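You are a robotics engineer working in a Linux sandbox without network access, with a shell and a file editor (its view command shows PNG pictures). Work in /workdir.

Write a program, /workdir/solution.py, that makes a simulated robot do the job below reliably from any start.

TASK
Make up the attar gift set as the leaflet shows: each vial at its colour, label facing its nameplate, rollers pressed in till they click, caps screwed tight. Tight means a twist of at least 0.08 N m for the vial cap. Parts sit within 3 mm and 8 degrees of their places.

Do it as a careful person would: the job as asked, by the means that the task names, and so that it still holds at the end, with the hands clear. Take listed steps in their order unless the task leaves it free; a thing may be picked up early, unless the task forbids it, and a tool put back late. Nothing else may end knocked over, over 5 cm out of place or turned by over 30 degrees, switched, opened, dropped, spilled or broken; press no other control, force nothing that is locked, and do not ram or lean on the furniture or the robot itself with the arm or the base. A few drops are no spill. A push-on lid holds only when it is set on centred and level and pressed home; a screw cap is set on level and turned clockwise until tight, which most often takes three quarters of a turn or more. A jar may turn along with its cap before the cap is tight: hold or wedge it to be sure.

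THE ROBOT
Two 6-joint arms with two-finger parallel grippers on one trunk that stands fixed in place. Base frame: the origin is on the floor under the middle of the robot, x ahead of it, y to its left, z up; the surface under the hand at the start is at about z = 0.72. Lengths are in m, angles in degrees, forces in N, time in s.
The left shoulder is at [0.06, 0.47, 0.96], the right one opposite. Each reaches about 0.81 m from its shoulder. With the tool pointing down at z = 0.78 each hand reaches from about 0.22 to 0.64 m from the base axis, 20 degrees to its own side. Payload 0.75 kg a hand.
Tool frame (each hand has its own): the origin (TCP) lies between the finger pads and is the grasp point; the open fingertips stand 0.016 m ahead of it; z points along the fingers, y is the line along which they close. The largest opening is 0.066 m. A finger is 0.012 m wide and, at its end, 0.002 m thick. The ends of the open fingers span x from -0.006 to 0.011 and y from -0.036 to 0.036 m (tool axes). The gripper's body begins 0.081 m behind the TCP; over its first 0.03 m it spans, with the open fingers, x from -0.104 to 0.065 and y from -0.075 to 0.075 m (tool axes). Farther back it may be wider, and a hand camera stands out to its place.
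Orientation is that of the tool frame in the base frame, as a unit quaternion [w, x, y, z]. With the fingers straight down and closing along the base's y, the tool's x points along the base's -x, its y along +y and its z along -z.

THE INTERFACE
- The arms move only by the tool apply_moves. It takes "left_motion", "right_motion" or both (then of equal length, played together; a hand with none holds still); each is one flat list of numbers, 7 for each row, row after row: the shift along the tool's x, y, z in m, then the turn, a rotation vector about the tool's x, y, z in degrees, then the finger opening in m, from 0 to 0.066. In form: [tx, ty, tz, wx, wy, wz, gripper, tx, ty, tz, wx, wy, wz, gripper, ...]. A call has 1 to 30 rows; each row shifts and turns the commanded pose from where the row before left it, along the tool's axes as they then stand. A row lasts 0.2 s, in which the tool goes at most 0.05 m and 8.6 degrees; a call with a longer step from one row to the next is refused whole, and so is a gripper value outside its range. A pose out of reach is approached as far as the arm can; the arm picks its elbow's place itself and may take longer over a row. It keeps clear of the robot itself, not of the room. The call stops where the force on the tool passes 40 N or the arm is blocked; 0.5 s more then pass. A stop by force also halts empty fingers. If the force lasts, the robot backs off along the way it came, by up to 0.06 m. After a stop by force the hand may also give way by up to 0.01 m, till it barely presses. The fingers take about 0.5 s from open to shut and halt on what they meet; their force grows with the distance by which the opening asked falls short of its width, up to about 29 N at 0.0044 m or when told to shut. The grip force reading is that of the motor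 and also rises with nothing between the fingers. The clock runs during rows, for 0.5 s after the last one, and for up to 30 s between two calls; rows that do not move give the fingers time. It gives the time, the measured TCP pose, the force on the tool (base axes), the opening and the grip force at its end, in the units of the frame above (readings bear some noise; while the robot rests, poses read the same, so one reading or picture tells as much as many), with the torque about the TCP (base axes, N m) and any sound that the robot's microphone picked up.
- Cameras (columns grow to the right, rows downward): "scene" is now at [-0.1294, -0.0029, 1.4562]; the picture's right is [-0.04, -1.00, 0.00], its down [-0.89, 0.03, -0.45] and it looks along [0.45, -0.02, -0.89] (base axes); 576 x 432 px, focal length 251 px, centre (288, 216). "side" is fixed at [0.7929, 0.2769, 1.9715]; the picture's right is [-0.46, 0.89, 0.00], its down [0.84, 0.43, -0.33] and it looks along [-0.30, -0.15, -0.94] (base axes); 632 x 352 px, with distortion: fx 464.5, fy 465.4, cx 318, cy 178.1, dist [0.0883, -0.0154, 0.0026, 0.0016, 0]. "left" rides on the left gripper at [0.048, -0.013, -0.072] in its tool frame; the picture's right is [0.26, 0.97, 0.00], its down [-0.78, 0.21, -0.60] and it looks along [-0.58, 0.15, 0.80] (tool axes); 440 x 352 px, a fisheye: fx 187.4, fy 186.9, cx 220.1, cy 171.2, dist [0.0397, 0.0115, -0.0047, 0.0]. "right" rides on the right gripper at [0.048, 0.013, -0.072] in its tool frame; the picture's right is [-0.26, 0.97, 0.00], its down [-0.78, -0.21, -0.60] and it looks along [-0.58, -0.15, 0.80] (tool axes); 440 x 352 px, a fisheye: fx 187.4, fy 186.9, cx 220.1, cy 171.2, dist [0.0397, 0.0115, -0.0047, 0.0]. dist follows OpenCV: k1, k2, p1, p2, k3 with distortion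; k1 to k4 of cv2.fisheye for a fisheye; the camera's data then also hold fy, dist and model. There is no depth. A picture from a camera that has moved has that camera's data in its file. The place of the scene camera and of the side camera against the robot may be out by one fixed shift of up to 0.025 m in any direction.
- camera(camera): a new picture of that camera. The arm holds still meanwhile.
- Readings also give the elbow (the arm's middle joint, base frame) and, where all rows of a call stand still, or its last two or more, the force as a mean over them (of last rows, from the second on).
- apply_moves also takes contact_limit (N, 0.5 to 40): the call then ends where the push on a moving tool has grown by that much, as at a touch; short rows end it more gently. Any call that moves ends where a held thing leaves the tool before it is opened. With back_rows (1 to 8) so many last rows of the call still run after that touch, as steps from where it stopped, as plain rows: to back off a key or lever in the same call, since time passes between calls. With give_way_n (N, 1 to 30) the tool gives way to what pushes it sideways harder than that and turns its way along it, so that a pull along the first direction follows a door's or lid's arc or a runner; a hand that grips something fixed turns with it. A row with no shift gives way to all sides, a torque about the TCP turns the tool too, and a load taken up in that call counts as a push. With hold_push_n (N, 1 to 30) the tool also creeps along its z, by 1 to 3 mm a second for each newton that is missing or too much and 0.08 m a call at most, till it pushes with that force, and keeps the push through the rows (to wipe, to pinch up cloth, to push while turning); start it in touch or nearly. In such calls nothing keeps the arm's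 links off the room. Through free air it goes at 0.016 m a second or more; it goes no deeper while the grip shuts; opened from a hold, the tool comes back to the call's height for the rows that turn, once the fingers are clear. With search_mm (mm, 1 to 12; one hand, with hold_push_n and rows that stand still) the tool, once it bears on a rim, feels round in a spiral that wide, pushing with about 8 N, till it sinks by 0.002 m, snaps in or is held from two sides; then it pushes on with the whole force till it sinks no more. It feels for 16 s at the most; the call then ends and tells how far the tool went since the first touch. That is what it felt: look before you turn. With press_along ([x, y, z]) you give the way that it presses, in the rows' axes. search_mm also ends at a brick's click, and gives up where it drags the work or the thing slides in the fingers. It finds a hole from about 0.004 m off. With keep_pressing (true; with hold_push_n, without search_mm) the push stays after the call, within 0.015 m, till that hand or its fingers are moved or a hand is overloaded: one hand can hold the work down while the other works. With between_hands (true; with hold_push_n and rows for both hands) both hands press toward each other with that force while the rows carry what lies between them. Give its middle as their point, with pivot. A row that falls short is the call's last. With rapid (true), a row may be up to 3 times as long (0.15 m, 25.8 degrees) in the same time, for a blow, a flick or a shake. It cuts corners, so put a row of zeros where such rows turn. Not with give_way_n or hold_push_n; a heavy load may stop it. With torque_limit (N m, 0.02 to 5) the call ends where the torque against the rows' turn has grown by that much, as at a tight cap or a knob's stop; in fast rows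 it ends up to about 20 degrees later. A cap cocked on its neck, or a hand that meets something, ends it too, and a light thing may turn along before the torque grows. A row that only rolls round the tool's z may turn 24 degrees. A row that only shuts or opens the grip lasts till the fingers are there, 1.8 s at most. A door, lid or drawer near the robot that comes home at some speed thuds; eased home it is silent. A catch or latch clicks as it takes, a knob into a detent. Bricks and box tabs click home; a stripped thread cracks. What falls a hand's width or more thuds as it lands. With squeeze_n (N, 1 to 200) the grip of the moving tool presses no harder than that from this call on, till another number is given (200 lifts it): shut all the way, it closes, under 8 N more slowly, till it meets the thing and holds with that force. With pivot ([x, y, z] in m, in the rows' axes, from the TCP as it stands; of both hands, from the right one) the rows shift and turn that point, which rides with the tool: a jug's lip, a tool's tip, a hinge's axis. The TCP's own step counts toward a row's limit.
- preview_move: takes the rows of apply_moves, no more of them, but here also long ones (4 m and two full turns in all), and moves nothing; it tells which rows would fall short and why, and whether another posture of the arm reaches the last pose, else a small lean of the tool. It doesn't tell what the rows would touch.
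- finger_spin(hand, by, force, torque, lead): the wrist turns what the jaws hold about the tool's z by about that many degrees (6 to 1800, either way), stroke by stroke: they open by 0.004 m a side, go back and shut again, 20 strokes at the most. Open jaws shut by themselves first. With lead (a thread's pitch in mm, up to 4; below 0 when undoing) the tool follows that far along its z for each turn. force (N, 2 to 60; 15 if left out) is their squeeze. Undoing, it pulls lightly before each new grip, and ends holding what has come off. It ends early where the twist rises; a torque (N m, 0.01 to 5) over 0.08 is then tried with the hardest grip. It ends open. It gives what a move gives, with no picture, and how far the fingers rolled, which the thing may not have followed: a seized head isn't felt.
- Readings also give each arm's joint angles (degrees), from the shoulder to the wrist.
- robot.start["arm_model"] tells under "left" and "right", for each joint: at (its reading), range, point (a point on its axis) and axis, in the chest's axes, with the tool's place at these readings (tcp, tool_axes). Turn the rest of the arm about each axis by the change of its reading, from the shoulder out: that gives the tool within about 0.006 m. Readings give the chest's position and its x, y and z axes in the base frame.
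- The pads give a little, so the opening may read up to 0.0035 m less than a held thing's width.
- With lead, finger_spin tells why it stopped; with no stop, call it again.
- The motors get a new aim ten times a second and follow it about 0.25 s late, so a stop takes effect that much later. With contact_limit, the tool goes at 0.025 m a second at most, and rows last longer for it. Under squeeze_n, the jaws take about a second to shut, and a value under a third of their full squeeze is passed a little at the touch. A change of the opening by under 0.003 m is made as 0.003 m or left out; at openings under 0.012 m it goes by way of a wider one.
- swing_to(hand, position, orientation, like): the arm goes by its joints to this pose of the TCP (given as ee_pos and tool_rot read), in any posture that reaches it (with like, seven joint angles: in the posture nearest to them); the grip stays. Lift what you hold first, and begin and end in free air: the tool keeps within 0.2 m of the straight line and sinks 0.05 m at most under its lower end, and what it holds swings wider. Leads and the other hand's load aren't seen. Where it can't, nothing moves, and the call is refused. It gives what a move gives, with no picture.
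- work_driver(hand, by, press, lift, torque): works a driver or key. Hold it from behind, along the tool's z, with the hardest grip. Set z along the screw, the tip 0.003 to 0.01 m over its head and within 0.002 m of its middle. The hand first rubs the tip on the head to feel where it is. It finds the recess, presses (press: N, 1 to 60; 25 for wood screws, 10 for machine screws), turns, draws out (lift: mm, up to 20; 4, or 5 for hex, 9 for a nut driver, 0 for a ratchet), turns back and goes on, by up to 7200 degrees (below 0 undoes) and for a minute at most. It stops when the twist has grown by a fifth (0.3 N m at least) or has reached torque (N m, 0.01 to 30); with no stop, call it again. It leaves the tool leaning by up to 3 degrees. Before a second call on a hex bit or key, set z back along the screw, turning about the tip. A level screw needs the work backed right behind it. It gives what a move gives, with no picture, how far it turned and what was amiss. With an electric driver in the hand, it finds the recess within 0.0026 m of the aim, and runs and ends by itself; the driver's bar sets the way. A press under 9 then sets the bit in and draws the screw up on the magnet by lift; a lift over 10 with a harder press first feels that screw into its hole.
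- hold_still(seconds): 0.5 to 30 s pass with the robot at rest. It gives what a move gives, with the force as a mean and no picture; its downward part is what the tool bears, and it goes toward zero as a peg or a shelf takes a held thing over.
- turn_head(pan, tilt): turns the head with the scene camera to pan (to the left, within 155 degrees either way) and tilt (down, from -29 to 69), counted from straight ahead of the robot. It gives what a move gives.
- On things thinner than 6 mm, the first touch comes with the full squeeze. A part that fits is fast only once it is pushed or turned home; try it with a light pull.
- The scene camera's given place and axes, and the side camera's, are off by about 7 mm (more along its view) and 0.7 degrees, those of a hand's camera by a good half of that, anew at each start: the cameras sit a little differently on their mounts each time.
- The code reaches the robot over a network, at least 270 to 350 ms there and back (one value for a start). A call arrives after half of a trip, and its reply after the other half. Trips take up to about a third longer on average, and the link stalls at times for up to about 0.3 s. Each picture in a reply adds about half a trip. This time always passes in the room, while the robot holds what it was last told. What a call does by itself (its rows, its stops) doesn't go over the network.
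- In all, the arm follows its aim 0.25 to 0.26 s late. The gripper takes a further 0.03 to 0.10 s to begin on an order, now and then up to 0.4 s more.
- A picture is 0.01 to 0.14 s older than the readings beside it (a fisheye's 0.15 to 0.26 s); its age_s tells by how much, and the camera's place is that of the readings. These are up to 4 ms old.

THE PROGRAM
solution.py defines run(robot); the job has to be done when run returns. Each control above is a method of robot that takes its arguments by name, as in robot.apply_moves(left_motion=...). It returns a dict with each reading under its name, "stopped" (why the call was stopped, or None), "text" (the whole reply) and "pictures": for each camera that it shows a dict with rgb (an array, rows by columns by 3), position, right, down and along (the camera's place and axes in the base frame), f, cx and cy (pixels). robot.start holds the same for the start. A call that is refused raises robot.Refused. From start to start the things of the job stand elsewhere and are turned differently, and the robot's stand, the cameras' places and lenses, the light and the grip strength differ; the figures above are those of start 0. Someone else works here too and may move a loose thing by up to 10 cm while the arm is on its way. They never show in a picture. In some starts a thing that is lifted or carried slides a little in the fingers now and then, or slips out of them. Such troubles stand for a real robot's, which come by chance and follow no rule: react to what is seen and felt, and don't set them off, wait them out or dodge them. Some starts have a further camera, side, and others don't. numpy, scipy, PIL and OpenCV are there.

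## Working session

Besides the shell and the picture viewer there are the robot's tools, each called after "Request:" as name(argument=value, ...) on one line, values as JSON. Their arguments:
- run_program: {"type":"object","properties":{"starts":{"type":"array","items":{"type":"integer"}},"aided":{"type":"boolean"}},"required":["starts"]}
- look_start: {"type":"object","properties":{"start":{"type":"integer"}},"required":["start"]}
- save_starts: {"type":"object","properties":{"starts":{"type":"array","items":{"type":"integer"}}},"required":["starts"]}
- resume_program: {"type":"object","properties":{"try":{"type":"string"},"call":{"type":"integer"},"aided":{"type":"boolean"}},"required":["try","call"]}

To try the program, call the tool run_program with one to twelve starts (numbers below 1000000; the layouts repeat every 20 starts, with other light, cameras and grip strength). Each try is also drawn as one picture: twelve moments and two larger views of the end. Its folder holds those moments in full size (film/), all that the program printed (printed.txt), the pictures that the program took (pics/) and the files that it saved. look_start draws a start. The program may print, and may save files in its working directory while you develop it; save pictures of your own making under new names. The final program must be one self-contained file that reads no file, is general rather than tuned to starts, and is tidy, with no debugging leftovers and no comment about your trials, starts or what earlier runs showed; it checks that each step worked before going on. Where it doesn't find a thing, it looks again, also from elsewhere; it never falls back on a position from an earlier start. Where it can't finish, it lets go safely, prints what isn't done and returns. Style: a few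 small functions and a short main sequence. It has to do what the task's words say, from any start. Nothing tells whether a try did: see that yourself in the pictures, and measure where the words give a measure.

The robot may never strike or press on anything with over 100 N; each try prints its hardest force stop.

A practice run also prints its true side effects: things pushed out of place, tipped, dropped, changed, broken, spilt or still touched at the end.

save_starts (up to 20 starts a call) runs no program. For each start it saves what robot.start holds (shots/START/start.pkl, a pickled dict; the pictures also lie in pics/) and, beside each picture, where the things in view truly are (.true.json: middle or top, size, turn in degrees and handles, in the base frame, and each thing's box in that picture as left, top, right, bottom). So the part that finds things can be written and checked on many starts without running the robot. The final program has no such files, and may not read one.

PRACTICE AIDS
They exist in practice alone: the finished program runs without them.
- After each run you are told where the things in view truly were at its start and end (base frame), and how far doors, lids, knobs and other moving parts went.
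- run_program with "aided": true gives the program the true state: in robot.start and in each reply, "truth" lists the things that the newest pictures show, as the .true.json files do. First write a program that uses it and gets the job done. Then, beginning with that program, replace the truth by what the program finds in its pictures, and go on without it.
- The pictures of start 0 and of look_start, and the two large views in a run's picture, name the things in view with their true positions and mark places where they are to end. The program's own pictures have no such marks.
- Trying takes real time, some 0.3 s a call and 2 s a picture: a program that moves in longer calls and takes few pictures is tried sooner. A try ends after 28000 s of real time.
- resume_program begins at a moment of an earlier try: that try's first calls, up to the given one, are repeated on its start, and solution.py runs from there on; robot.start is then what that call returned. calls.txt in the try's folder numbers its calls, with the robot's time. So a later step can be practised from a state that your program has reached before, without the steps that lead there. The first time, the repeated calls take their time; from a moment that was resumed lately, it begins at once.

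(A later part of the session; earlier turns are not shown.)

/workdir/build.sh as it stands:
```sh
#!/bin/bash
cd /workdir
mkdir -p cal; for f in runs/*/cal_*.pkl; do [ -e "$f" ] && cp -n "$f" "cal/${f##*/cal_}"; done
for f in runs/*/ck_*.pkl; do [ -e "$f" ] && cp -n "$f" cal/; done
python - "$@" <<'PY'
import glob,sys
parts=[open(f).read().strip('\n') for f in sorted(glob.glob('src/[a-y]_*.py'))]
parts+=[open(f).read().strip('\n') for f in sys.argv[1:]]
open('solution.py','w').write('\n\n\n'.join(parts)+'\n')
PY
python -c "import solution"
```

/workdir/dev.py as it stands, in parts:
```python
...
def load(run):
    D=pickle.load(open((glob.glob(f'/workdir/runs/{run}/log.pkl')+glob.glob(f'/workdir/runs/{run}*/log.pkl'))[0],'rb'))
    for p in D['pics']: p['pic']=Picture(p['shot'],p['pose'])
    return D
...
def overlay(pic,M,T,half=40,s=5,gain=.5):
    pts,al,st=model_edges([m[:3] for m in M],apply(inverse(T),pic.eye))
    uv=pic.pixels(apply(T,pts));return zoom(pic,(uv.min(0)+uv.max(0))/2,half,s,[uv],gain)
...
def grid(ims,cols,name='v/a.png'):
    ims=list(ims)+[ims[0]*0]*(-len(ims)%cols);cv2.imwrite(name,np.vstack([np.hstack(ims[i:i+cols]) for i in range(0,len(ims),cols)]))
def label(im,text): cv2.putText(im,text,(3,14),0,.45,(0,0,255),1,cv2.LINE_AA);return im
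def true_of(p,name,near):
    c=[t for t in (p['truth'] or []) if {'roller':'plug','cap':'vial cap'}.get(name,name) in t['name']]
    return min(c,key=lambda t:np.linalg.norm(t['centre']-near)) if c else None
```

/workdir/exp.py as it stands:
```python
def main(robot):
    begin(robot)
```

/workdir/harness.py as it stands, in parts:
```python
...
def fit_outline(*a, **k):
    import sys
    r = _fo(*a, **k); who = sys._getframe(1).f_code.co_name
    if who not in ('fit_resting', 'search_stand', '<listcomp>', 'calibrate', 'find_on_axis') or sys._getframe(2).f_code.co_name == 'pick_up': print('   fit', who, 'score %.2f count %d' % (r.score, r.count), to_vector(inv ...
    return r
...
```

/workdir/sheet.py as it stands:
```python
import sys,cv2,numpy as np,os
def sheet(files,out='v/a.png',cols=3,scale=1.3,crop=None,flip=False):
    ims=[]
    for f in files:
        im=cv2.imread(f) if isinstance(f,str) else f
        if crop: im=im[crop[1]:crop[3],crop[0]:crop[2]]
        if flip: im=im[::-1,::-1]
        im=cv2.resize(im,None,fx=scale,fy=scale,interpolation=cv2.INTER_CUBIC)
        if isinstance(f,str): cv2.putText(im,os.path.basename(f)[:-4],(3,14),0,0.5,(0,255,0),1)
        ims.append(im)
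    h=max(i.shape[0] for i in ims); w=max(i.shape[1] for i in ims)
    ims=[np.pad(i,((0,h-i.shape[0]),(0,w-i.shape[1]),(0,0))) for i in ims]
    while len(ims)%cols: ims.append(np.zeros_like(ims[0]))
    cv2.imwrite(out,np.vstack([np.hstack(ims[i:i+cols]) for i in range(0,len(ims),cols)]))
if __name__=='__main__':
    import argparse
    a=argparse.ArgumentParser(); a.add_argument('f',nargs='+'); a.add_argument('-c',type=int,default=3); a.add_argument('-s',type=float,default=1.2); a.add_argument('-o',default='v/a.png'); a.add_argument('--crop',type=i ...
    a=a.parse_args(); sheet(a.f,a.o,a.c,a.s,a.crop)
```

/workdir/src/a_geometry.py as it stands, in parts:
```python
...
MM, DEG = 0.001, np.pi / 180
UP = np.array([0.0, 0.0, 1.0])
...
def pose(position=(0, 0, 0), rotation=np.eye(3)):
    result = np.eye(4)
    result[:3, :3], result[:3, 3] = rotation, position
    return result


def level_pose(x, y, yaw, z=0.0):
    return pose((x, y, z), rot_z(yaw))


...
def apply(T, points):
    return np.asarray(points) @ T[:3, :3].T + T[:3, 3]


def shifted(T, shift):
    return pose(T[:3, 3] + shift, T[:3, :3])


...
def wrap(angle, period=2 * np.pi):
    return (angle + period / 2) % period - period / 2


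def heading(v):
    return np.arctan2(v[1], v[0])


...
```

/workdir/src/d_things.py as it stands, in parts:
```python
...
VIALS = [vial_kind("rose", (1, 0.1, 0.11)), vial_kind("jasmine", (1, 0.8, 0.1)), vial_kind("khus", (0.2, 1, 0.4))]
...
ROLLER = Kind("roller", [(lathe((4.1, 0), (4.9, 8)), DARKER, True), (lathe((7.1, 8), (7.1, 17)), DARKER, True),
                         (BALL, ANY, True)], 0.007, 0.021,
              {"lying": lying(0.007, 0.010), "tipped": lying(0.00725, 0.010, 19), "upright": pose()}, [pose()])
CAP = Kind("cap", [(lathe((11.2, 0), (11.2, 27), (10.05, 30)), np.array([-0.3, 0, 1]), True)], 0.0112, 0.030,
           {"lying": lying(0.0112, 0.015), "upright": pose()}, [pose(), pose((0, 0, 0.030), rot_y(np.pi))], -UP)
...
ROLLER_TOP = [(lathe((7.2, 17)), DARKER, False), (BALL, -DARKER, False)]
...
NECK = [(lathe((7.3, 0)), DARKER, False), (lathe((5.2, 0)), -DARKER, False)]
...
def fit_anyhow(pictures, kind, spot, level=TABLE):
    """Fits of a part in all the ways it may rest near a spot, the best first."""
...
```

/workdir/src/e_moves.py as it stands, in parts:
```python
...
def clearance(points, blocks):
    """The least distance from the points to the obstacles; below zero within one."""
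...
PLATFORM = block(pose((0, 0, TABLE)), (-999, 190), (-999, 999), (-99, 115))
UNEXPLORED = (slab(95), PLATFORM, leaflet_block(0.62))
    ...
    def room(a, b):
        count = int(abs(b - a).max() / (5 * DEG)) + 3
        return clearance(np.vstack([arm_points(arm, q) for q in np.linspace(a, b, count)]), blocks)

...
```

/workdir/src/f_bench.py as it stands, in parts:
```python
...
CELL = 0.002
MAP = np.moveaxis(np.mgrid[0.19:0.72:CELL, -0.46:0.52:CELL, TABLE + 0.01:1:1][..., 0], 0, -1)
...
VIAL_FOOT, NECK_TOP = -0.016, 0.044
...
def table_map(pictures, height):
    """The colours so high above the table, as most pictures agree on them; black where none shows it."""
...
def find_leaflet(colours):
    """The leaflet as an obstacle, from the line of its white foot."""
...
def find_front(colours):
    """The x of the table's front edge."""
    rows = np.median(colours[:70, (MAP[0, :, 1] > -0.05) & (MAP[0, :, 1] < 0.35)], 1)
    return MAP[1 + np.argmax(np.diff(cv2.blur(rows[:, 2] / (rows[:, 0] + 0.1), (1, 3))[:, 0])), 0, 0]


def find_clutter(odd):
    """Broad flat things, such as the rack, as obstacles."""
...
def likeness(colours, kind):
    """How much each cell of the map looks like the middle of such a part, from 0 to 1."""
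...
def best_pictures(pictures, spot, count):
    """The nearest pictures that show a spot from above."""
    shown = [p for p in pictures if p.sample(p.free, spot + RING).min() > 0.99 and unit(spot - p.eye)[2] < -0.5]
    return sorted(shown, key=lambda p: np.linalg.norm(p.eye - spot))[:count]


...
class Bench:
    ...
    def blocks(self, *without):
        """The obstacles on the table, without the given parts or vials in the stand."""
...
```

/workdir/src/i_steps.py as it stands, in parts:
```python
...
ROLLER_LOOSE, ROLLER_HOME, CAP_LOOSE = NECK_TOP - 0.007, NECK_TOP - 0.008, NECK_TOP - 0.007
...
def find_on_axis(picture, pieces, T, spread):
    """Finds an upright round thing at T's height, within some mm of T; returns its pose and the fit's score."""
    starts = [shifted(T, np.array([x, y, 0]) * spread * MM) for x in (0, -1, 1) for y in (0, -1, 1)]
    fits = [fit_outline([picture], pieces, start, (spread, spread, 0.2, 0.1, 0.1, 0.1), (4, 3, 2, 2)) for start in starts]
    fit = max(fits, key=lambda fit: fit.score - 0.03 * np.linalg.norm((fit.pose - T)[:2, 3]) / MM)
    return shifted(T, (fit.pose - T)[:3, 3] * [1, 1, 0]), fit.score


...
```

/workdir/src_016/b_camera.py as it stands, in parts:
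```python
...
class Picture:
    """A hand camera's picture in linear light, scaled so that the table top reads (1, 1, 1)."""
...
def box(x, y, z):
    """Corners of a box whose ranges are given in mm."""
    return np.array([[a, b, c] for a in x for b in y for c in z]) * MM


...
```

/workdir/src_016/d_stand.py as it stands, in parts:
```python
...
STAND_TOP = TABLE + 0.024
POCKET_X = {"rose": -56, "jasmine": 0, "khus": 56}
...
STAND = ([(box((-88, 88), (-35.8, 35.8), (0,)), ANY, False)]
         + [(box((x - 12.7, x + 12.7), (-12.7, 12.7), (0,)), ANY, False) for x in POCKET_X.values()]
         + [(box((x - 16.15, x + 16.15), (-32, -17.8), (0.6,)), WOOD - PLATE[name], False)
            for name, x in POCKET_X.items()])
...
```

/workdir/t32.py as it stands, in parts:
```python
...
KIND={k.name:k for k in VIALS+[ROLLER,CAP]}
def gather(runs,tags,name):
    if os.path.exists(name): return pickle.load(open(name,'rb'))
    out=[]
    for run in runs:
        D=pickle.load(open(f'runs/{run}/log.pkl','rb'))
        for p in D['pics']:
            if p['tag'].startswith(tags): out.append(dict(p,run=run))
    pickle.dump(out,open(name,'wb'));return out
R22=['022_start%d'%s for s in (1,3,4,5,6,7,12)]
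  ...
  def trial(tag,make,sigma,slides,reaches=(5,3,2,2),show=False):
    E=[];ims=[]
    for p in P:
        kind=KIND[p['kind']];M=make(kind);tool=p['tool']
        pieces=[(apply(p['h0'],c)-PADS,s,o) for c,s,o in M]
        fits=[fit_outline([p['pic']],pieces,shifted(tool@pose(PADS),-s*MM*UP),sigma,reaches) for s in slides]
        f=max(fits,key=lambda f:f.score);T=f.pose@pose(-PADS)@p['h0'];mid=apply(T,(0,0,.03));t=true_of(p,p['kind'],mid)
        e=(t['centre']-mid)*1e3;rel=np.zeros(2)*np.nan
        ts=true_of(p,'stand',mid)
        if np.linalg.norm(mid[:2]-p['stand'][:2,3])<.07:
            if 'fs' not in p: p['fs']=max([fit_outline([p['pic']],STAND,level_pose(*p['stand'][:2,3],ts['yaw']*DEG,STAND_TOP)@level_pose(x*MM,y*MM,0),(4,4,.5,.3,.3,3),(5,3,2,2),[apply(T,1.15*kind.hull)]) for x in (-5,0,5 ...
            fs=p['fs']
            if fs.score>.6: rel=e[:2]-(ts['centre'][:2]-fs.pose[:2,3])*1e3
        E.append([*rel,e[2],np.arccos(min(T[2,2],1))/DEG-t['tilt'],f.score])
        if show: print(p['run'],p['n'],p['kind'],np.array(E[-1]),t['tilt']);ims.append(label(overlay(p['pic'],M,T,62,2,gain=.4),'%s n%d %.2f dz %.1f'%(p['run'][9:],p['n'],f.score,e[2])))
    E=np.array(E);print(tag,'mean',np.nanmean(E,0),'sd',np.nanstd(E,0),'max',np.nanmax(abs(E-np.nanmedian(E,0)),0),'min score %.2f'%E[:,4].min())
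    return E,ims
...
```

```bash
cd /workdir; ./build.sh harness.py exp.py; cat > sv.py <<'E'
from t32 import *
def survey_set(s):
    name=f'v/survey_{s}.pkl'
    if not os.path.exists(name):
        run=glob.glob(f'runs/03[12]_start{s}')[0];D=pickle.load(open(run+'/log.pkl','rb'))
        stand,cal,TT=pickle.load(open(glob.glob(run+'/cal_*.pkl')[0],'rb'))
        P=[p for p in D['pics'] if p['tag'].startswith('look_at<survey')]
        seen={(t['name'],tuple(np.round(t['centre'],2))):t for t in TT+[t for p in P for t in p['truth'] or []]}
        pickle.dump((P,stand,list(seen.values())),open(name,'wb'))
    P,stand,TT=pickle.load(open(name,'rb'))
    for p in P: p['pic']=Picture(p['shot'],p['pose'])
    return P,stand,TT
def mapim(c): return (np.clip(c*.5,0,1)**(1/2.2)*255).astype(np.uint8)[::-1,::-1,::-1].copy()
def contour(im,m,col): cv2.drawContours(im,cv2.findContours(m[::-1,::-1].astype(np.uint8),cv2.RETR_LIST,cv2.CHAIN_APPROX_NONE)[0],-1,col,1)
def mpix(p): return (int(MAP.shape[1]-1-(p[1]-MAP[0,0,1])/CELL),int(MAP.shape[0]-1-(p[0]-MAP[0,0,0])/CELL))
class FakeBench(Bench):
    def __init__(s,stand,stage=(0,0,0)):
        s.stand,s.parts,s.room,s.front=stand,[],list(UNEXPLORED),.2;s.stage=dict(zip(VIALS,stage))
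def kind_of(t):
    n=t['name'];return 'roller' if 'plug' in n else 'cap' if 'vial cap' in n else n.split()[0] if 'attar vial' in n else None
if __name__=='__main__':
    ims=[]
    for s in range(20,40):
        P,stand,TT=survey_set(s);c=table_map([p['pic'] for p in P],0.0);im=mapim(c)
        contour(im,clearance(MAP[...,None,:],[find_leaflet(table_map([p['pic'] for p in P],0.01))])<.001,(0,0,255))
        L=[t for t in TT if t['name']=='leaflet' and t['centre'][1]>-.3]
        if L: print(s,L[0]['centre'],L[0]['yaw'],L[0]['size'],L[0]['tilt'])
        ims.append(label(im[:100,30:430].copy(),str(s)))
    grid(ims,3)
E
python sv.py
```

```text
20 [0.751, 0.118, 0.853] -94.0 [0.42, 0.193, 0.265] 0
21 [0.742, -0.054, 0.853] -94.0 [0.42, 0.193, 0.265] 0
22 [0.784, 0.14, 0.853] -84.0 [0.42, 0.193, 0.265] 0
23 [0.773, -0.061, 0.853] -85.0 [0.42, 0.193, 0.265] 0
24 [0.756, 0.051, 0.853] -93.0 [0.42, 0.193, 0.265] 0
25 [0.788, 0.159, 0.853] -84.0 [0.42, 0.193, 0.265] 0
26 [0.749, -0.07, 0.853] -99.0 [0.42, 0.193, 0.265] 0
27 [0.75, 0.073, 0.853] -96.0 [0.42, 0.193, 0.265] 0
28 [0.727, 0.089, 0.853] -92.0 [0.42, 0.193, 0.265] 0
29 [0.74, 0.006, 0.853] -95.0 [0.42, 0.193, 0.265] 0
30 [0.767, 0.114, 0.853] -94.0 [0.42, 0.193, 0.265] 0
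31 [0.795, 0.103, 0.853] -89.0 [0.42, 0.193, 0.265] 0
32 [0.772, 0.042, 0.853] -93.0 [0.42, 0.193, 0.265] 0
33 [0.724, -0.072, 0.853] -89.0 [0.42, 0.193, 0.265] 0
34 [0.776, -0.019, 0.853] -84.0 [0.42, 0.193, 0.265] 0
35 [0.743, 0.021, 0.853] -87.0 [0.42, 0.193, 0.265] 0
36 [0.717, 0.007, 0.853] -89.0 [0.42, 0.193, 0.265] 0
37 [0.778, 0.013, 0.853] -85.0 [0.42, 0.193, 0.265] 0
38 [0.832, -0.061, 0.853] -89.0 [0.42, 0.193, 0.265] 0
39 [0.756, -0.009, 0.853] -95.0 [0.42, 0.193, 0.265] 0
```

View /workdir/v/a.png

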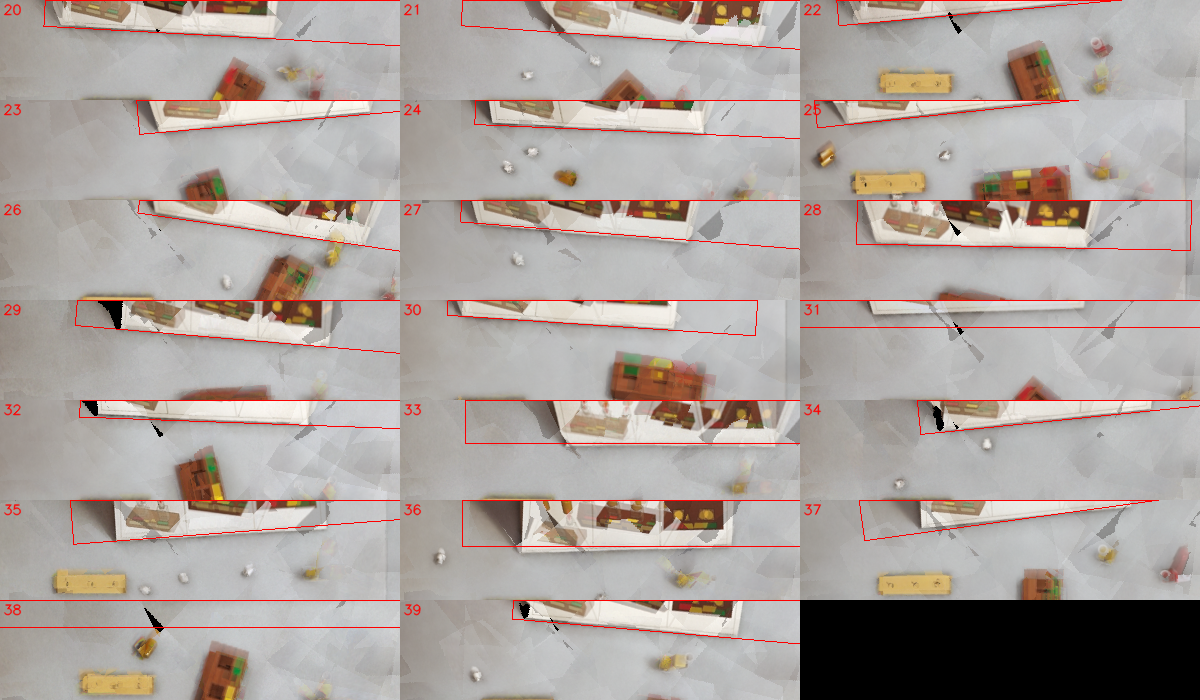

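```bash
cd /workdir; cat > t37.py <<'E'
from sv import *
import multiprocessing as mp
def one(s):
    P,stand,TT=survey_set(s);pictures=[p['pic'] for p in P];b=FakeBench(stand)
    beside=lambda blocks,m: clearance(MAP[...,None,:],blocks)>m
    colours=table_map(pictures,.01);b.front,b.room=find_front(colours),[PLATFORM,find_leaflet(colours)]
    table=(MAP[...,0]>b.front)&beside(b.blocks(),.005)&beside(b.room[1:],.018)
    b.room+=find_clutter(table&((colours.min(2)<.6*colours.max(2))|(colours.min(2)>1.5)))
    where=table&beside(b.room,.001)&(MAP[...,1]>-.41);higher=table_map(pictures,.033);out=[]
    for kind in VIALS+[CAP,ROLLER]:
        like=(likeness(colours,kind)+likeness(higher if kind in VIALS else colours,kind))/2*where
        peaks=(like>.1)&(like>=cv2.dilate(like,np.ones((9,9))))
        for spot,l in list(zip(MAP[peaks][np.argsort(-like[peaks])],-np.sort(-like[peaks])))[:8]:
            near=best_pictures(pictures,spot,3)
            if not near: continue
            f=fit_anyhow(near,kind,spot)[0]
            d=min([np.linalg.norm((t['centre']-spot)[:2]) for t in TT if kind_of(t)==kind.name],default=1)
            t=min([t for t in TT if kind_of(t)],key=lambda t:np.linalg.norm((t['centre']-spot)[:2]))
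            out.append((s,kind.name,d,l,f.score,spot,f.pose,np.linalg.norm((t['centre']-f.middle)[:2]),kind_of(t)))
    return out
if __name__=='__main__':
    R=sum(mp.Pool(2).map(one,range(20,40)),[]);pickle.dump(R,open('v/cands.pkl','wb'))
    for k in KIND:
        T=[r for r in R if r[1]==k and r[2]<.02];F=[r for r in R if r[1]==k and r[2]>=.02]
        print(k,'true',len(T),'like',np.sort([r[3] for r in T])[:6],'score',np.sort([r[4] for r in T])[:6],'err',np.sort([r[7]*1e3 for r in T])[-4:])
        print('   false',len(F),[(r[0],round(r[3],2),round(r[4],2),tuple(r[5][:2].round(2).tolist()),r[8] if r[7]<.03 else '') for r in sorted(F,key=lambda r:-r[3])[:7]])
E
time python t37.py 2>&1 | sed 's/np.float[0-9]*//g'
```

```text
rose true 20 like [0.52 0.56 0.59 0.64 0.73 0.75] score [0.48 0.65 0.69 0.74 0.74 0.75] err [6.29 6.67 7.75 8.55]
   false 11 [(30, (0.3), (0.24), (0.58, -0.11), ''), (25, (0.27), (0.24), (0.57, -0.03), ''), (31, (0.22), (0.25), (0.53, 0.01), ''), (34, (0.2), (0.36), (0.45, -0.02), ''), (20, (0.19), (0.31), (0.56, 0.01), ''), (29, (0.17), (0.35), (0.53, -0.02), ''), (38, (0.14), (0.3), (0.55, 0.06), '')]
jasmine true 20 like [0.55 0.57 0.65 0.75 0.76 0.83] score [0.43 0.51 0.52 0.56 0.58 0.6 ] err [ 6.97  7.8   7.88 11.72]
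   false 109 [(29, (0.67), (0.58), (0.37, 0.05), 'cap'), (36, (0.65), (0.48), (0.34, 0.06), 'cap'), (21, (0.64), (0.55), (0.28, 0.04), 'cap'), (25, (0.61), (0.48), (0.46, 0.34), 'cap'), (37, (0.59), (0.44), (0.49, 0.15), 'cap'), (38, (0.58), (0.53), (0.61, 0.17), 'cap'), (20, (0.55), (0.47), (0.28, 0.07), 'cap')]
khus true 20 like [0.64 0.77 0.81 0.83 0.87 0.89] score [0.59 0.61 0.68 0.68 0.72 0.72] err [4.74 4.96 5.45 7.15]
   false 9 [(30, (0.35), (0.27), (0.59, -0.0), ''), (39, (0.23), (0.28), (0.38, -0.01), ''), (25, (0.22), (0.28), (0.56, 0.07), ''), (20, (0.21), (0.34), (0.45, 0.07), ''), (26, (0.15), (0.3), (0.54, -0.16), ''), (35, (0.15), (0.32), (0.38, -0.06), ''), (33, (0.13), (0.38), (0.35, 0.02), '')]
roller true 63 like [0.29 0.32 0.33 0.62 0.73 0.76] score [0.46 0.47 0.48 0.49 0.49 0.5 ] err [11.67 14.59 19.14 20.63]
   false 80 [(32, (0.7), (0.43), (0.24, 0.06), ''), (21, (0.56), (0.29), (0.23, 0.06), ''), (37, (0.56), (0.6), (0.62, -0.14), 'jasmine'), (37, (0.55), (0.36), (0.69, -0.35), ''), (37, (0.54), (0.41), (0.56, -0.31), 'rose'), (20, (0.54), (0.36), (0.24, 0.07), ''), (33, (0.53), (0.4), (0.59, -0.23), '')]
cap true 61 like [0.53 0.54 0.63 0.66 0.66 0.67] score [0.54 0.63 0.69 0.72 0.73 0.77] err [ 6.61  7.52  8.82 10.1 ]
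   false 54 [(25, (0.9), (0.54), (0.57, -0.15), 'jasmine'), (26, (0.83), (0.42), (0.6, -0.2), 'jasmine'), (23, (0.78), (0.47), (0.49, -0.1), 'jasmine'), (28, (0.73), (0.53), (0.48, -0.08), 'jasmine'), (34, (0.73), (0.48), (0.34, -0.16), 'jasmine'), (30, (0.67), (0.39), (0.48, -0.19), 'jasmine'), (39, (0.64), (0.46), (0.59, -0.07), 'jasmine')]
real	1m42.657s
user	3m3.516s
sys	0m1.237s
```

```bash
cd /workdir; cat > t38.py <<'E'
from sv import *
R=pickle.load(open('v/cands.pkl','rb'))
T=[r for r in R if r[1]=='roller' and r[2]<.02];F=[r for r in R if r[1]=='roller' and r[2]>=.02]
print([(r[0],round(float(r[3]),2),round(float(r[4]),2),round(float(r[2])*1e3),round(float(r[7])*1e3)) for r in sorted(T,key=lambda r:r[3])[:10]])
print([(r[0],round(float(r[3]),2),round(float(r[4]),2),r[5][:2].round(2).tolist()) for r in sorted(F,key=lambda r:-r[3])[:22]])
ims=[]
for r in sorted(T,key=lambda r:-r[7])[:4]+sorted(F,key=lambda r:-r[3])[:10]+[r for r in R if r[1]=='jasmine' and r[2]<.02 and r[4]<.53]:
    P,_,_=survey_set(r[0]);near=best_pictures([p['pic'] for p in P],r[5],3)
    row=[label(overlay(p,KIND[r[1]].pieces,r[6],30,2),'%d %.2f %.2f'%(r[0],r[3],r[4])) for p in near];ims+=row+[row[0]*0]*(3-len(row))
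grid(ims,9)
E
python t38.py
```

```text
[(24, 0.29, 0.47, 19, 19), (34, 0.32, 0.5, 19, 15), (38, 0.33, 0.52, 18, 21), (31, 0.62, 0.51, 6, 4), (26, 0.73, 0.6, 11, 6), (21, 0.76, 0.65, 9, 7), (31, 0.77, 0.59, 6, 4), (29, 0.79, 0.54, 6, 1), (36, 0.79, 0.57, 5, 5), (28, 0.8, 0.54, 9, 6)]
[(32, 0.7, 0.43, [0.24, 0.06]), (21, 0.56, 0.29, [0.23, 0.06]), (37, 0.56, 0.6, [0.62, -0.14]), (37, 0.55, 0.36, [0.69, -0.35]), (37, 0.54, 0.41, [0.56, -0.31]), (20, 0.54, 0.36, [0.24, 0.07]), (33, 0.53, 0.4, [0.59, -0.23]), (32, 0.52, 0.12, [0.3, -0.04]), (26, 0.5, 0.5, [0.24, 0.06]), (37, 0.49, 0.31, [0.67, -0.15]), (34, 0.46, 0.33, [0.66, -0.14]), (39, 0.45, 0.5, [0.23, -0.02]), (27, 0.44, 0.55, [0.62, 0.13]), (34, 0.43, 0.38, [0.33, 0.17]), (32, 0.43, 0.21, [0.56, -0.13]), (32, 0.43, 0.44, [0.65, -0.13]), (37, 0.42, 0.32, [0.28, 0.14]), (28, 0.42, 0.16, [0.53, -0.3]), (33, 0.42, 0.21, [0.5, -0.32]), (30, 0.41, 0.08, [0.63, 0.12]), (39, 0.41, 0.36, [0.62, -0.15]), (23, 0.4, 0.38, [0.36, 0.05])]
```

View /workdir/v/a.png

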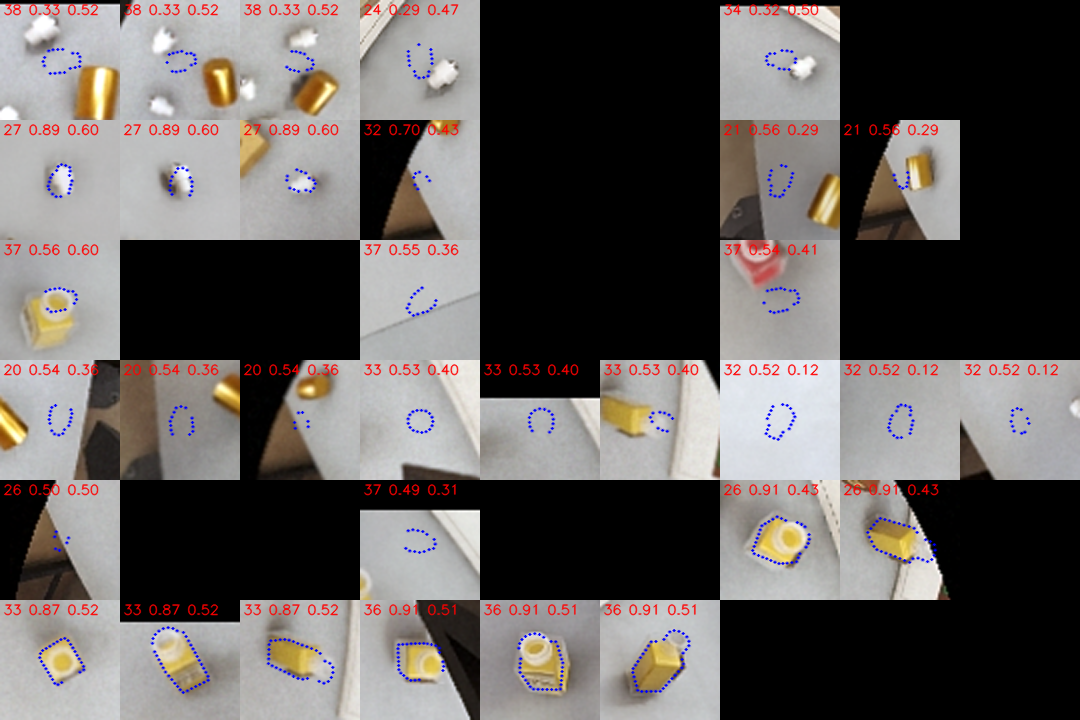

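```bash
cd /workdir; cat > t39.py <<'E'
from t32 import *
import multiprocessing as mp
P=gather(R22,('seat_vial','sight_neck','press_roller','screw_cap','place_stand'),'v/standpics.pkl')
P=[p for p in P if not(p['tag'].startswith('seat_vial') and np.linalg.norm(p['tool'][:2,3]-p['stand'][:2,3])>.09)]
def one(p):
    pic=Picture(p['shot'],p['pose']);S=p['stand']
    hiding=[apply(S@pose((POCKET_X[v.name]*MM,0,0)),box((-13,13),(-13,13),(0,(45,59,72)[st//2]))) for v,st in zip(VIALS,p['stage']) if st]
    if p['kind']: hiding+=[apply(p['tool']@p['held'],1.15*KIND[p['kind']].hull)]
    fits=[fit_outline([pic],STAND,S@level_pose(x*MM,y*MM,0),(4,4,.5,.3,.3,3),(5,3,2,2),hiding) for x in(0,-5,5) for y in (0,-5,5)]
    t=true_of(p,'stand',S[:3,3]);f=max(fits,key=lambda f:f.count)
    v=lambda f:[*((t['centre'][:2]-f.pose[:2,3])*1e3),wrap(t['yaw']*DEG-heading(f.pose[:,0]))/DEG,f.score,f.count] if t else [np.nan]*5
    return v(fits[0])+v(f)
E=np.array(mp.Pool(2).map(one,P))
for run in R22:
    for hand in('left','right'):
        I=[i for i,p in enumerate(P) if p['run']==run and p['hand']==hand]
        if not I: continue
        m=np.nanmedian(E[I,5:8],0);d0=np.hypot(*(E[I,:2]-m[:2]).T);d1=np.hypot(*(E[I,5:7]-m[:2]).T)
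        print(run,hand,len(I),'median',m,'single >2.5:',(d0>2.5).sum(),'multi:',[(P[i]['n'],P[i]['tag'][:5],round(float(d),1),round(float(E[i,8]),2),int(E[i,9])) for i,d in zip(I,d1) if d>2.5 or E[i,8]<.45],'score pct',np.nanpercentile(E[I,8],[0,10,50]))
E
time python t39.py
```

```text
022_start1 left 5 median [ 4.26  2.51 -0.71] single >2.5: 0 multi: [] score pct [0.85 0.86 0.91]
022_start1 right 7 median [ 4.24  2.88 -0.31] single >2.5: 2 multi: [] score pct [0.84 0.86 0.93]
022_start3 left 2 median [ 4.89  2.75 -0.63] single >2.5: 0 multi: [] score pct [0.85 0.85 0.86]
022_start3 right 5 median [ 3.6   3.28 -0.85] single >2.5: 3 multi: [] score pct [0.87 0.87 0.91]
022_start4 left 25 median [-2.71 -4.8  -0.76] single >2.5: 3 multi: [] score pct [0.66 0.78 0.9 ]
022_start4 right 20 median [-2.56 -3.77 -0.52] single >2.5: 9 multi: [(180, 'seat_', 0.8, 0.34, 88), (538, 'press', 2.5, 0.72, 159)] score pct [0.34 0.78 0.95]
022_start5 left 2 median [-2.14 -2.57 -0.75] single >2.5: 0 multi: [] score pct [0.85 0.86 0.9 ]
022_start5 right 3 median [-2.52 -3.14 -0.16] single >2.5: 1 multi: [] score pct [0.89 0.89 0.92]
022_start6 left 8 median [-4.19  3.98 -0.27] single >2.5: 0 multi: [(250, 'sight', 3.1, 0.66, 57), (281, 'sight', 6.3, 0.67, 43), (294, 'sight', 3.1, 0.62, 44)] score pct [0.62 0.62 0.72]
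022_start6 right 6 median [-4.61  2.27  0.65] single >2.5: 0 multi: [] score pct [0.77 0.79 0.85]
022_start7 left 4 median [ 2.73 -3.1  -0.68] single >2.5: 1 multi: [] score pct [0.77 0.78 0.82]
022_start7 right 13 median [ 3.12 -3.98 -0.6 ] single >2.5: 2 multi: [] score pct [0.75 0.8  0.83]
022_start12 left 3 median [-3.35 -1.86 -0.97] single >2.5: 1 multi: [] score pct [0.66 0.66 0.69]
022_start12 right 12 median [-4.81 -1.54 -1.27] single >2.5: 3 multi: [(271, 'press', 15.3, 0.57, 106)] score pct [0.57 0.79 0.91]
real	0m16.567s
user	0m29.729s
sys	0m0.683s
```

```bash
cd /workdir; sed -i "s/^trial('wide',.*/trial('wide',ROLLER_TOP,(1.5,.3,1.5,.5,1.5,.5),(0,2,4,6),show=True)/; s/^trial('cap'.*//" t33.py; python t33.py 2>&1 | sed 's/022_start//' | cut -c1-170
```

```text
old mean [ 0.05  0.44 -0.56 -1.83  0.75] sd [2.22 1.42 1.11 2.95 0.09] max [10.66  7.12  2.45  8.91  0.2 ] min score 0.56
1 285 F [ 0.39 -0.67 -0.81 -0.13  0.83] 1 slide -0.5 neck 0.95 raw dz -0.4
1 297   [ 1.19 -0.45 -0.57 -6.59  0.76] 7 slide -0.9 neck 0.97 raw dz 0.3
1 308   [ 0.95  0.2   0.36 -7.54  0.83] 9 slide 0.4 neck 0.97 raw dz 0.0
1 320   [ 1.48 -0.31 -1.25 -9.3   0.78] 10 slide -0.7 neck 0.97 raw dz -0.6
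1 393 F [-0.21 -0.15  1.38  0.41  0.56] 0 slide 0.2 neck 0.77 raw dz 1.1
4 378 F [-0.87  0.29  0.63  1.9   0.9 ] 1 slide 0.6 neck 0.85 raw dz -0.0
4 395   [-1.16  0.58  1.19 -0.83  0.83] 2 slide 1.1 neck 0.92 raw dz 0.1
4 408   [-0.9   0.4   1.3  -2.2   0.88] 3 slide 0.4 neck 0.68 raw dz 0.8
4 422   [-1.7   1.02  1.17 -1.44  0.9 ] 4 slide 0.9 neck 0.74 raw dz 0.2
4 522 F [-1.63  1.5   2.99 -0.37  0.8 ] 1 slide 1.0 neck 0.91 raw dz 2.0
4 594 F [-0.88  0.89  1.65  0.9   1.  ] 1 slide 1.7 neck 0.68 raw dz -0.1
4 643 F [-0.14  0.53  0.26 -0.72  0.69] 2 slide -0.6 neck 0.83 raw dz 0.8
6 250 F [ 1.09  0.45 -1.32  2.04  0.88] 2 slide 2.0 neck 0.98 raw dz -3.5
6 266   [ 0.82  0.03 -1.37 -6.52  0.93] 7 slide 1.5 neck 0.85 raw dz -3.0
6 281   [ 1.27 -0.68 -0.79 -6.48  1.  ] 8 slide 1.5 neck 0.79 raw dz -2.3
6 294   [ 0.46  0.41 -0.75 -6.66  0.95] 8 slide 1.5 neck 0.87 raw dz -2.4
6 406 F [-0.66 -0.16 -0.65  0.4   0.76] 1 slide 0.2 neck 0.88 raw dz -0.9
6 442 F [-0.82  0.86  1.97  0.7   0.93] 1 slide 2.2 neck 0.85 raw dz -0.3
6 456   [-1.02  0.69  1.   -0.    0.85] 1 slide 1.5 neck 0.95 raw dz -0.6
6 469   [-0.59 -0.45  0.92 -0.94  0.8 ] 2 slide 1.2 neck 0.90 raw dz -0.4
6 480   [-0.36  0.1   0.46 -2.29  0.81] 4 slide 1.4 neck 0.97 raw dz -1.1
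7 209 F [-0.14  0.54 -0.57  1.19  0.61] 0 slide -0.1 neck 0.85 raw dz -0.5
7 227   [-1.28  0.78 -0.27 -0.5   0.69] 1 slide -0.4 neck 0.95 raw dz 0.1
7 243   [-0.7   1.19  0.4  -0.54  0.8 ] 1 slide 0.8 neck 0.95 raw dz -0.5
7 259   [-0.18  0.74 -0.65 -1.08  0.67] 3 slide -0.5 neck 0.97 raw dz -0.2
12 227 F [-10.93   7.37   1.56  -0.6    0.75] 1 slide 0.7 neck 0.46 raw dz 0.8
12 388 F [-1.27 -0.43  2.78  0.25  0.8 ] 1 slide 2.3 neck 0.86 raw dz 0.4
12 604 F [-0.11  0.17  0.89 -0.41  0.8 ] 1 slide 0.1 neck 0.76 raw dz 0.8
wide mean [-0.64  0.55  0.43 -1.69  0.81] sd [2.17 1.43 1.18 3.06 0.11] max [10.45  6.96  2.56  8.73  0.25] min score 0.56
wide lam mean [-0.64  0.55  0.44 -1.69  0.81] sd [2.14 1.42 1.14 3.05 0.11] max [10.65  6.96  2.58  8.63  0.25] min score 0.56
disc mean [ 0.22  0.37 -0.33 -1.57  0.91] sd [2.2  1.41 1.15 2.64 0.13] max [10.7   7.13  3.08  7.2   0.41] min score 0.59
all mean [ 0.06  0.47 -0.1   1.69  0.84] sd [2.15 1.41 1.04 4.57 0.09] max [10.87  6.99  2.   10.37  0.2 ] min score 0.63
```

```bash
cd /workdir; cat > t40.py <<'E'
from t32 import *
P=[p for p in pickle.load(open('v/standpics.pkl','rb')) if p['tag'].startswith('press')];ims=[]
for p in P:
    pic=Picture(p['shot'],p['pose']);S=p['stand'];v=VIALS[p['stage'].index(2)]
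    hiding=[apply(S@pose((POCKET_X[w.name]*MM,0,0)),box((-13,13),(-13,13),(0,(45,59,72)[st//2]))) for w,st in zip(VIALS,p['stage']) if st]
    S=max([fit_outline([pic],STAND,S@level_pose(x*MM,y*MM,0),(4,4,.5,.3,.3,3),(5,3,2,2),hiding) for x in(0,-5,5,-10,10) for y in (0,-5,5,-10,10)],key=lambda f:f.count).pose
    S=level_pose(*S[:2,3],heading(S[:,0]),STAND_TOP);B=S@pose((POCKET_X[v.name]*MM,0,0))
    R,a=find_on_axis(pic,ROLLER_TOP,shifted(B,ROLLER_LOOSE*UP),1.0);N,b=find_on_axis(pic,NECK,shifted(B,NECK_TOP*UP),1.0)
    t=true_of(p,'roller',B[:3,3]+.05*UP);tv=true_of(p,v.name,B[:3,3])
    print(p['run'][9:],p['n'],v.name,'roller %.2f neck %.2f'%(a,b),(R-B)[:2,3]*1e3,t and ((np.array(t['centre'])-tv['centre'])*1e3,t['tilt']))
    ims.append(label(overlay(pic,ROLLER_TOP,R,40,2,gain=.4),'%s n%d %.2f'%(p['run'][9:],p['n'],a)))
grid(ims,7)
E
python t40.py
```

```text
1 337 rose roller 0.81 neck 0.48 [0.54 0.03] (array([ 0.,  0., 34.]), 0)
1 410 jasmine roller 0.87 neck 0.61 [ 0.46 -0.13] (array([ 0.,  0., 34.]), 0)
4 538 rose roller 0.92 neck 0.48 [-0.25  3.92] (array([ 0., -1., 34.]), 0)
4 613 jasmine roller 0.88 neck 0.72 [ 0.5  -0.07] (array([ 0.,  0., 34.]), 0)
4 663 khus roller 0.81 neck 0.56 [0.35 0.  ] (array([ 0.,  0., 34.]), 0)
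6 419 rose roller 0.91 neck 0.73 [0.86 0.27] (array([ 0.,  0., 34.]), 0)
7 278 rose roller 0.77 neck 0.84 [-2.72 -1.09] (array([ 35., -34., -31.]), 90)
7 323 rose roller 0.78 neck 0.89 [-2.54 -1.8 ] (array([ 35., -34., -31.]), 90)
7 370 rose roller 0.76 neck 0.81 [-2.86 -1.64] (array([ 36., -34., -31.]), 90)
7 414 rose roller 0.73 neck 0.86 [-2.9  -1.45] (array([ 36., -34., -31.]), 90)
7 459 rose roller 0.82 neck 0.86 [-2.75 -1.71] (array([ 36., -34., -31.]), 90)
7 503 rose roller 0.78 neck 0.86 [-2.89 -1.46] (array([ 36., -34., -31.]), 90)
7 550 rose roller 0.80 neck 0.89 [-2.77 -1.51] (array([ 36., -33., -31.]), 90)
7 594 rose roller 0.71 neck 0.84 [-2.98 -1.59] (array([ 36., -33., -31.]), 90)
12 241 rose roller 0.74 neck 0.77 [-2.   -1.08] (array([20., 13., -6.]), 105)
12 271 rose roller 0.24 neck 0.74 [ 1.18 -0.29] (array([20., 15., -7.]), 90)
12 404 rose roller 0.85 neck 0.50 [ 0.86 -0.05] (array([ 0.,  0., 34.]), 0)
12 623 jasmine roller 0.83 neck 0.55 [0.2  0.07] (array([ 0.,  0., 34.]), 0)
12 671 jasmine roller 0.91 neck 0.78 [-0.15  0.27] (array([ 0.,  0., 33.]), 0)
```

View /workdir/v/a.png

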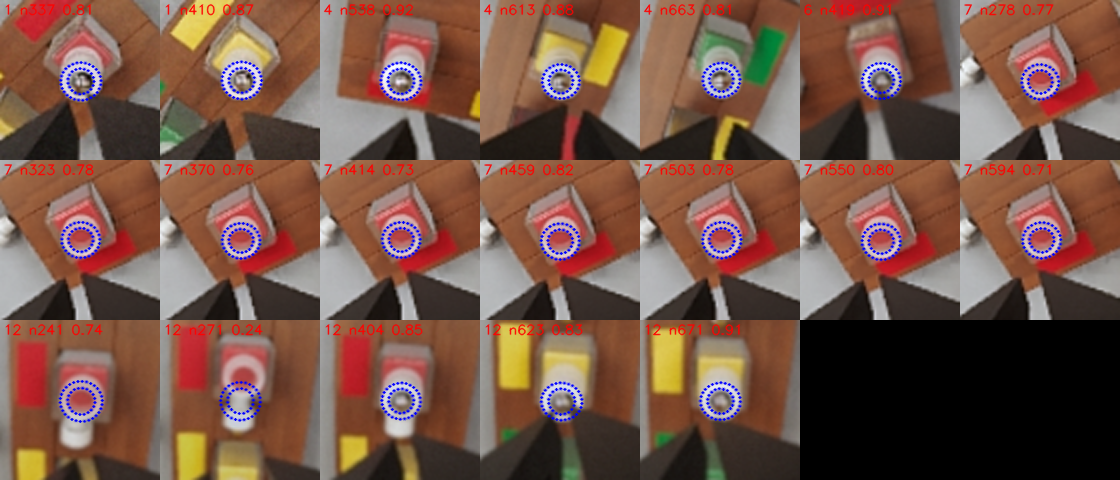

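```bash
cd /workdir; python - <<'E'
from dev import *
D=pickle.load(open('runs/022_start12/log.pkl','rb'))
for c in D['log']:
    if 620<=c[1]<=640 or 670<=c[1]<=682:
        r=c[4];h='right' if 'right_motion' in c[3] else 'left'
        print(c[1],c[2],h,r.get(h+'_ee_pos'),r.get(h+'_contact_force'),r.get(h+'_opening'),r.get('stopped'),r['text'].partition('heard:')[2][:40])
E
grep -a -c "heard" runs/022_start*/out.txt; grep -a -h "heard" runs/022_start*/out.txt | sed 's/.*heard/heard/' | sort | uniq -c
```

```text
620 hold_still left [0.3385, -0.0078, 0.839] [5.8, -5.1, -4.6] 0.0261 None 
621 apply_moves left [0.4009, 0.4699, 0.9798] [6.7, -0.7, 0.8] 0.0261 None 
622 apply_moves right [0.3289, -0.0253, 0.8535] [-5.7, -7.9, -0.4] 0.0037 None 
623 camera left None None None None 
624 apply_moves right [0.3381, -0.0245, 0.8226] [-1.1, -0.9, 1.6] 0.0037 None 
625 apply_moves right [0.3367, -0.0224, 0.8224] [-0.5, -0.8, -1.9] 0.0037 None 
626 apply_moves right [0.3381, -0.022, 0.8237] [-0.5, 0.5, -1.3] 0.0037 None 
627 apply_moves right [0.3394, -0.0229, 0.8227] [-3.0, -4.6, 0.7] 0.0037 None 
628 apply_moves right [0.3373, -0.0228, 0.8234] [0.6, 0.2, -0.7] 0.0037 None 
629 apply_moves right [0.3355, -0.0198, 0.8234] [0.5, 1.6, 0.2] 0.0037 None 
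630 apply_moves right [0.3379, -0.0213, 0.8233] [1.0, 2.3, 0.0] 0.0037 None 
631 apply_moves right [0.3378, -0.0212, 0.8233] [1.8, 3.4, -0.5] 0.0037 None 
632 apply_moves right [0.3373, -0.0216, 0.8226] [3.6, 4.6, -0.6] 0.0037 None 
633 apply_moves right [0.3379, -0.0205, 0.821] [2.3, 4.3, 12.5] 0.0037 None  snap
634 apply_moves right [0.3377, -0.021, 0.8209] [1.6, 2.3, 16.3] 0.0037 None 
635 apply_moves right [0.3374, -0.0217, 0.8208] [-3.8, -4.3, 18.6] 0.0037 None 
636 apply_moves right [0.3375, -0.0216, 0.8208] [-0.7, -0.5, 24.1] 0.0037 None 
637 apply_moves right [0.3376, -0.0215, 0.8208] [-2.0, -1.8, 29.2] 0.0037 None 
638 apply_moves right [0.3378, -0.0212, 0.8207] [3.0, 4.9, 38.6] 0.0037 None 
639 apply_moves right [0.3329, -0.0245, 0.8626] [2.6, 1.2, -4.2] 0.0037 None 
640 apply_moves right [0.3918, -0.4673, 0.9865] [6.2, 0.2, 0.2] 0.066 None 
670 apply_moves right [0.3351, -0.0275, 0.8585] [-5.5, -7.4, 0.3] 0.0034 None 
671 camera left None None None None 
672 apply_moves right [0.3362, -0.0216, 0.8216] [1.2, 1.5, 2.8] 0.0034 None 
673 apply_moves right [0.3372, -0.0218, 0.8222] [5.9, 7.7, -1.9] 0.0034 None 
674 apply_moves right [0.3377, -0.0209, 0.821] [-3.4, -5.1, 6.0] 0.0034 None 
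675 apply_moves right [0.3379, -0.0208, 0.821] [-4.0, -5.7, 12.7] 0.0034 None 
676 apply_moves right [0.338, -0.0207, 0.8209] [-2.0, -3.4, 16.7] 0.0034 None 
677 apply_moves right [0.3378, -0.0212, 0.8209] [-0.4, -2.1, 21.2] 0.0034 None 
678 apply_moves right [0.3377, -0.0213, 0.8209] [-0.5, 0.5, 27.4] 0.0034 None 
679 apply_moves right [0.3379, -0.0212, 0.8209] [1.9, 2.9, 31.1] 0.0034 None 
680 apply_moves right [0.3379, -0.0213, 0.8209] [0.8, 1.0, 35.7] 0.0034 None 
681 apply_moves right [0.3341, -0.0256, 0.8628] [1.5, 2.0, -3.2] 0.0034 None 
682 apply_moves right [0.3927, -0.4667, 0.9858] [7.6, 0.2, -0.1] 0.0034 None 
runs/022_start1/out.txt:2
runs/022_start12/out.txt:2
runs/022_start2/out.txt:0
runs/022_start3/out.txt:0
runs/022_start4/out.txt:3
runs/022_start5/out.txt:0
runs/022_start6/out.txt:1
runs/022_start7/out.txt:0
      8 heard: snap']
```

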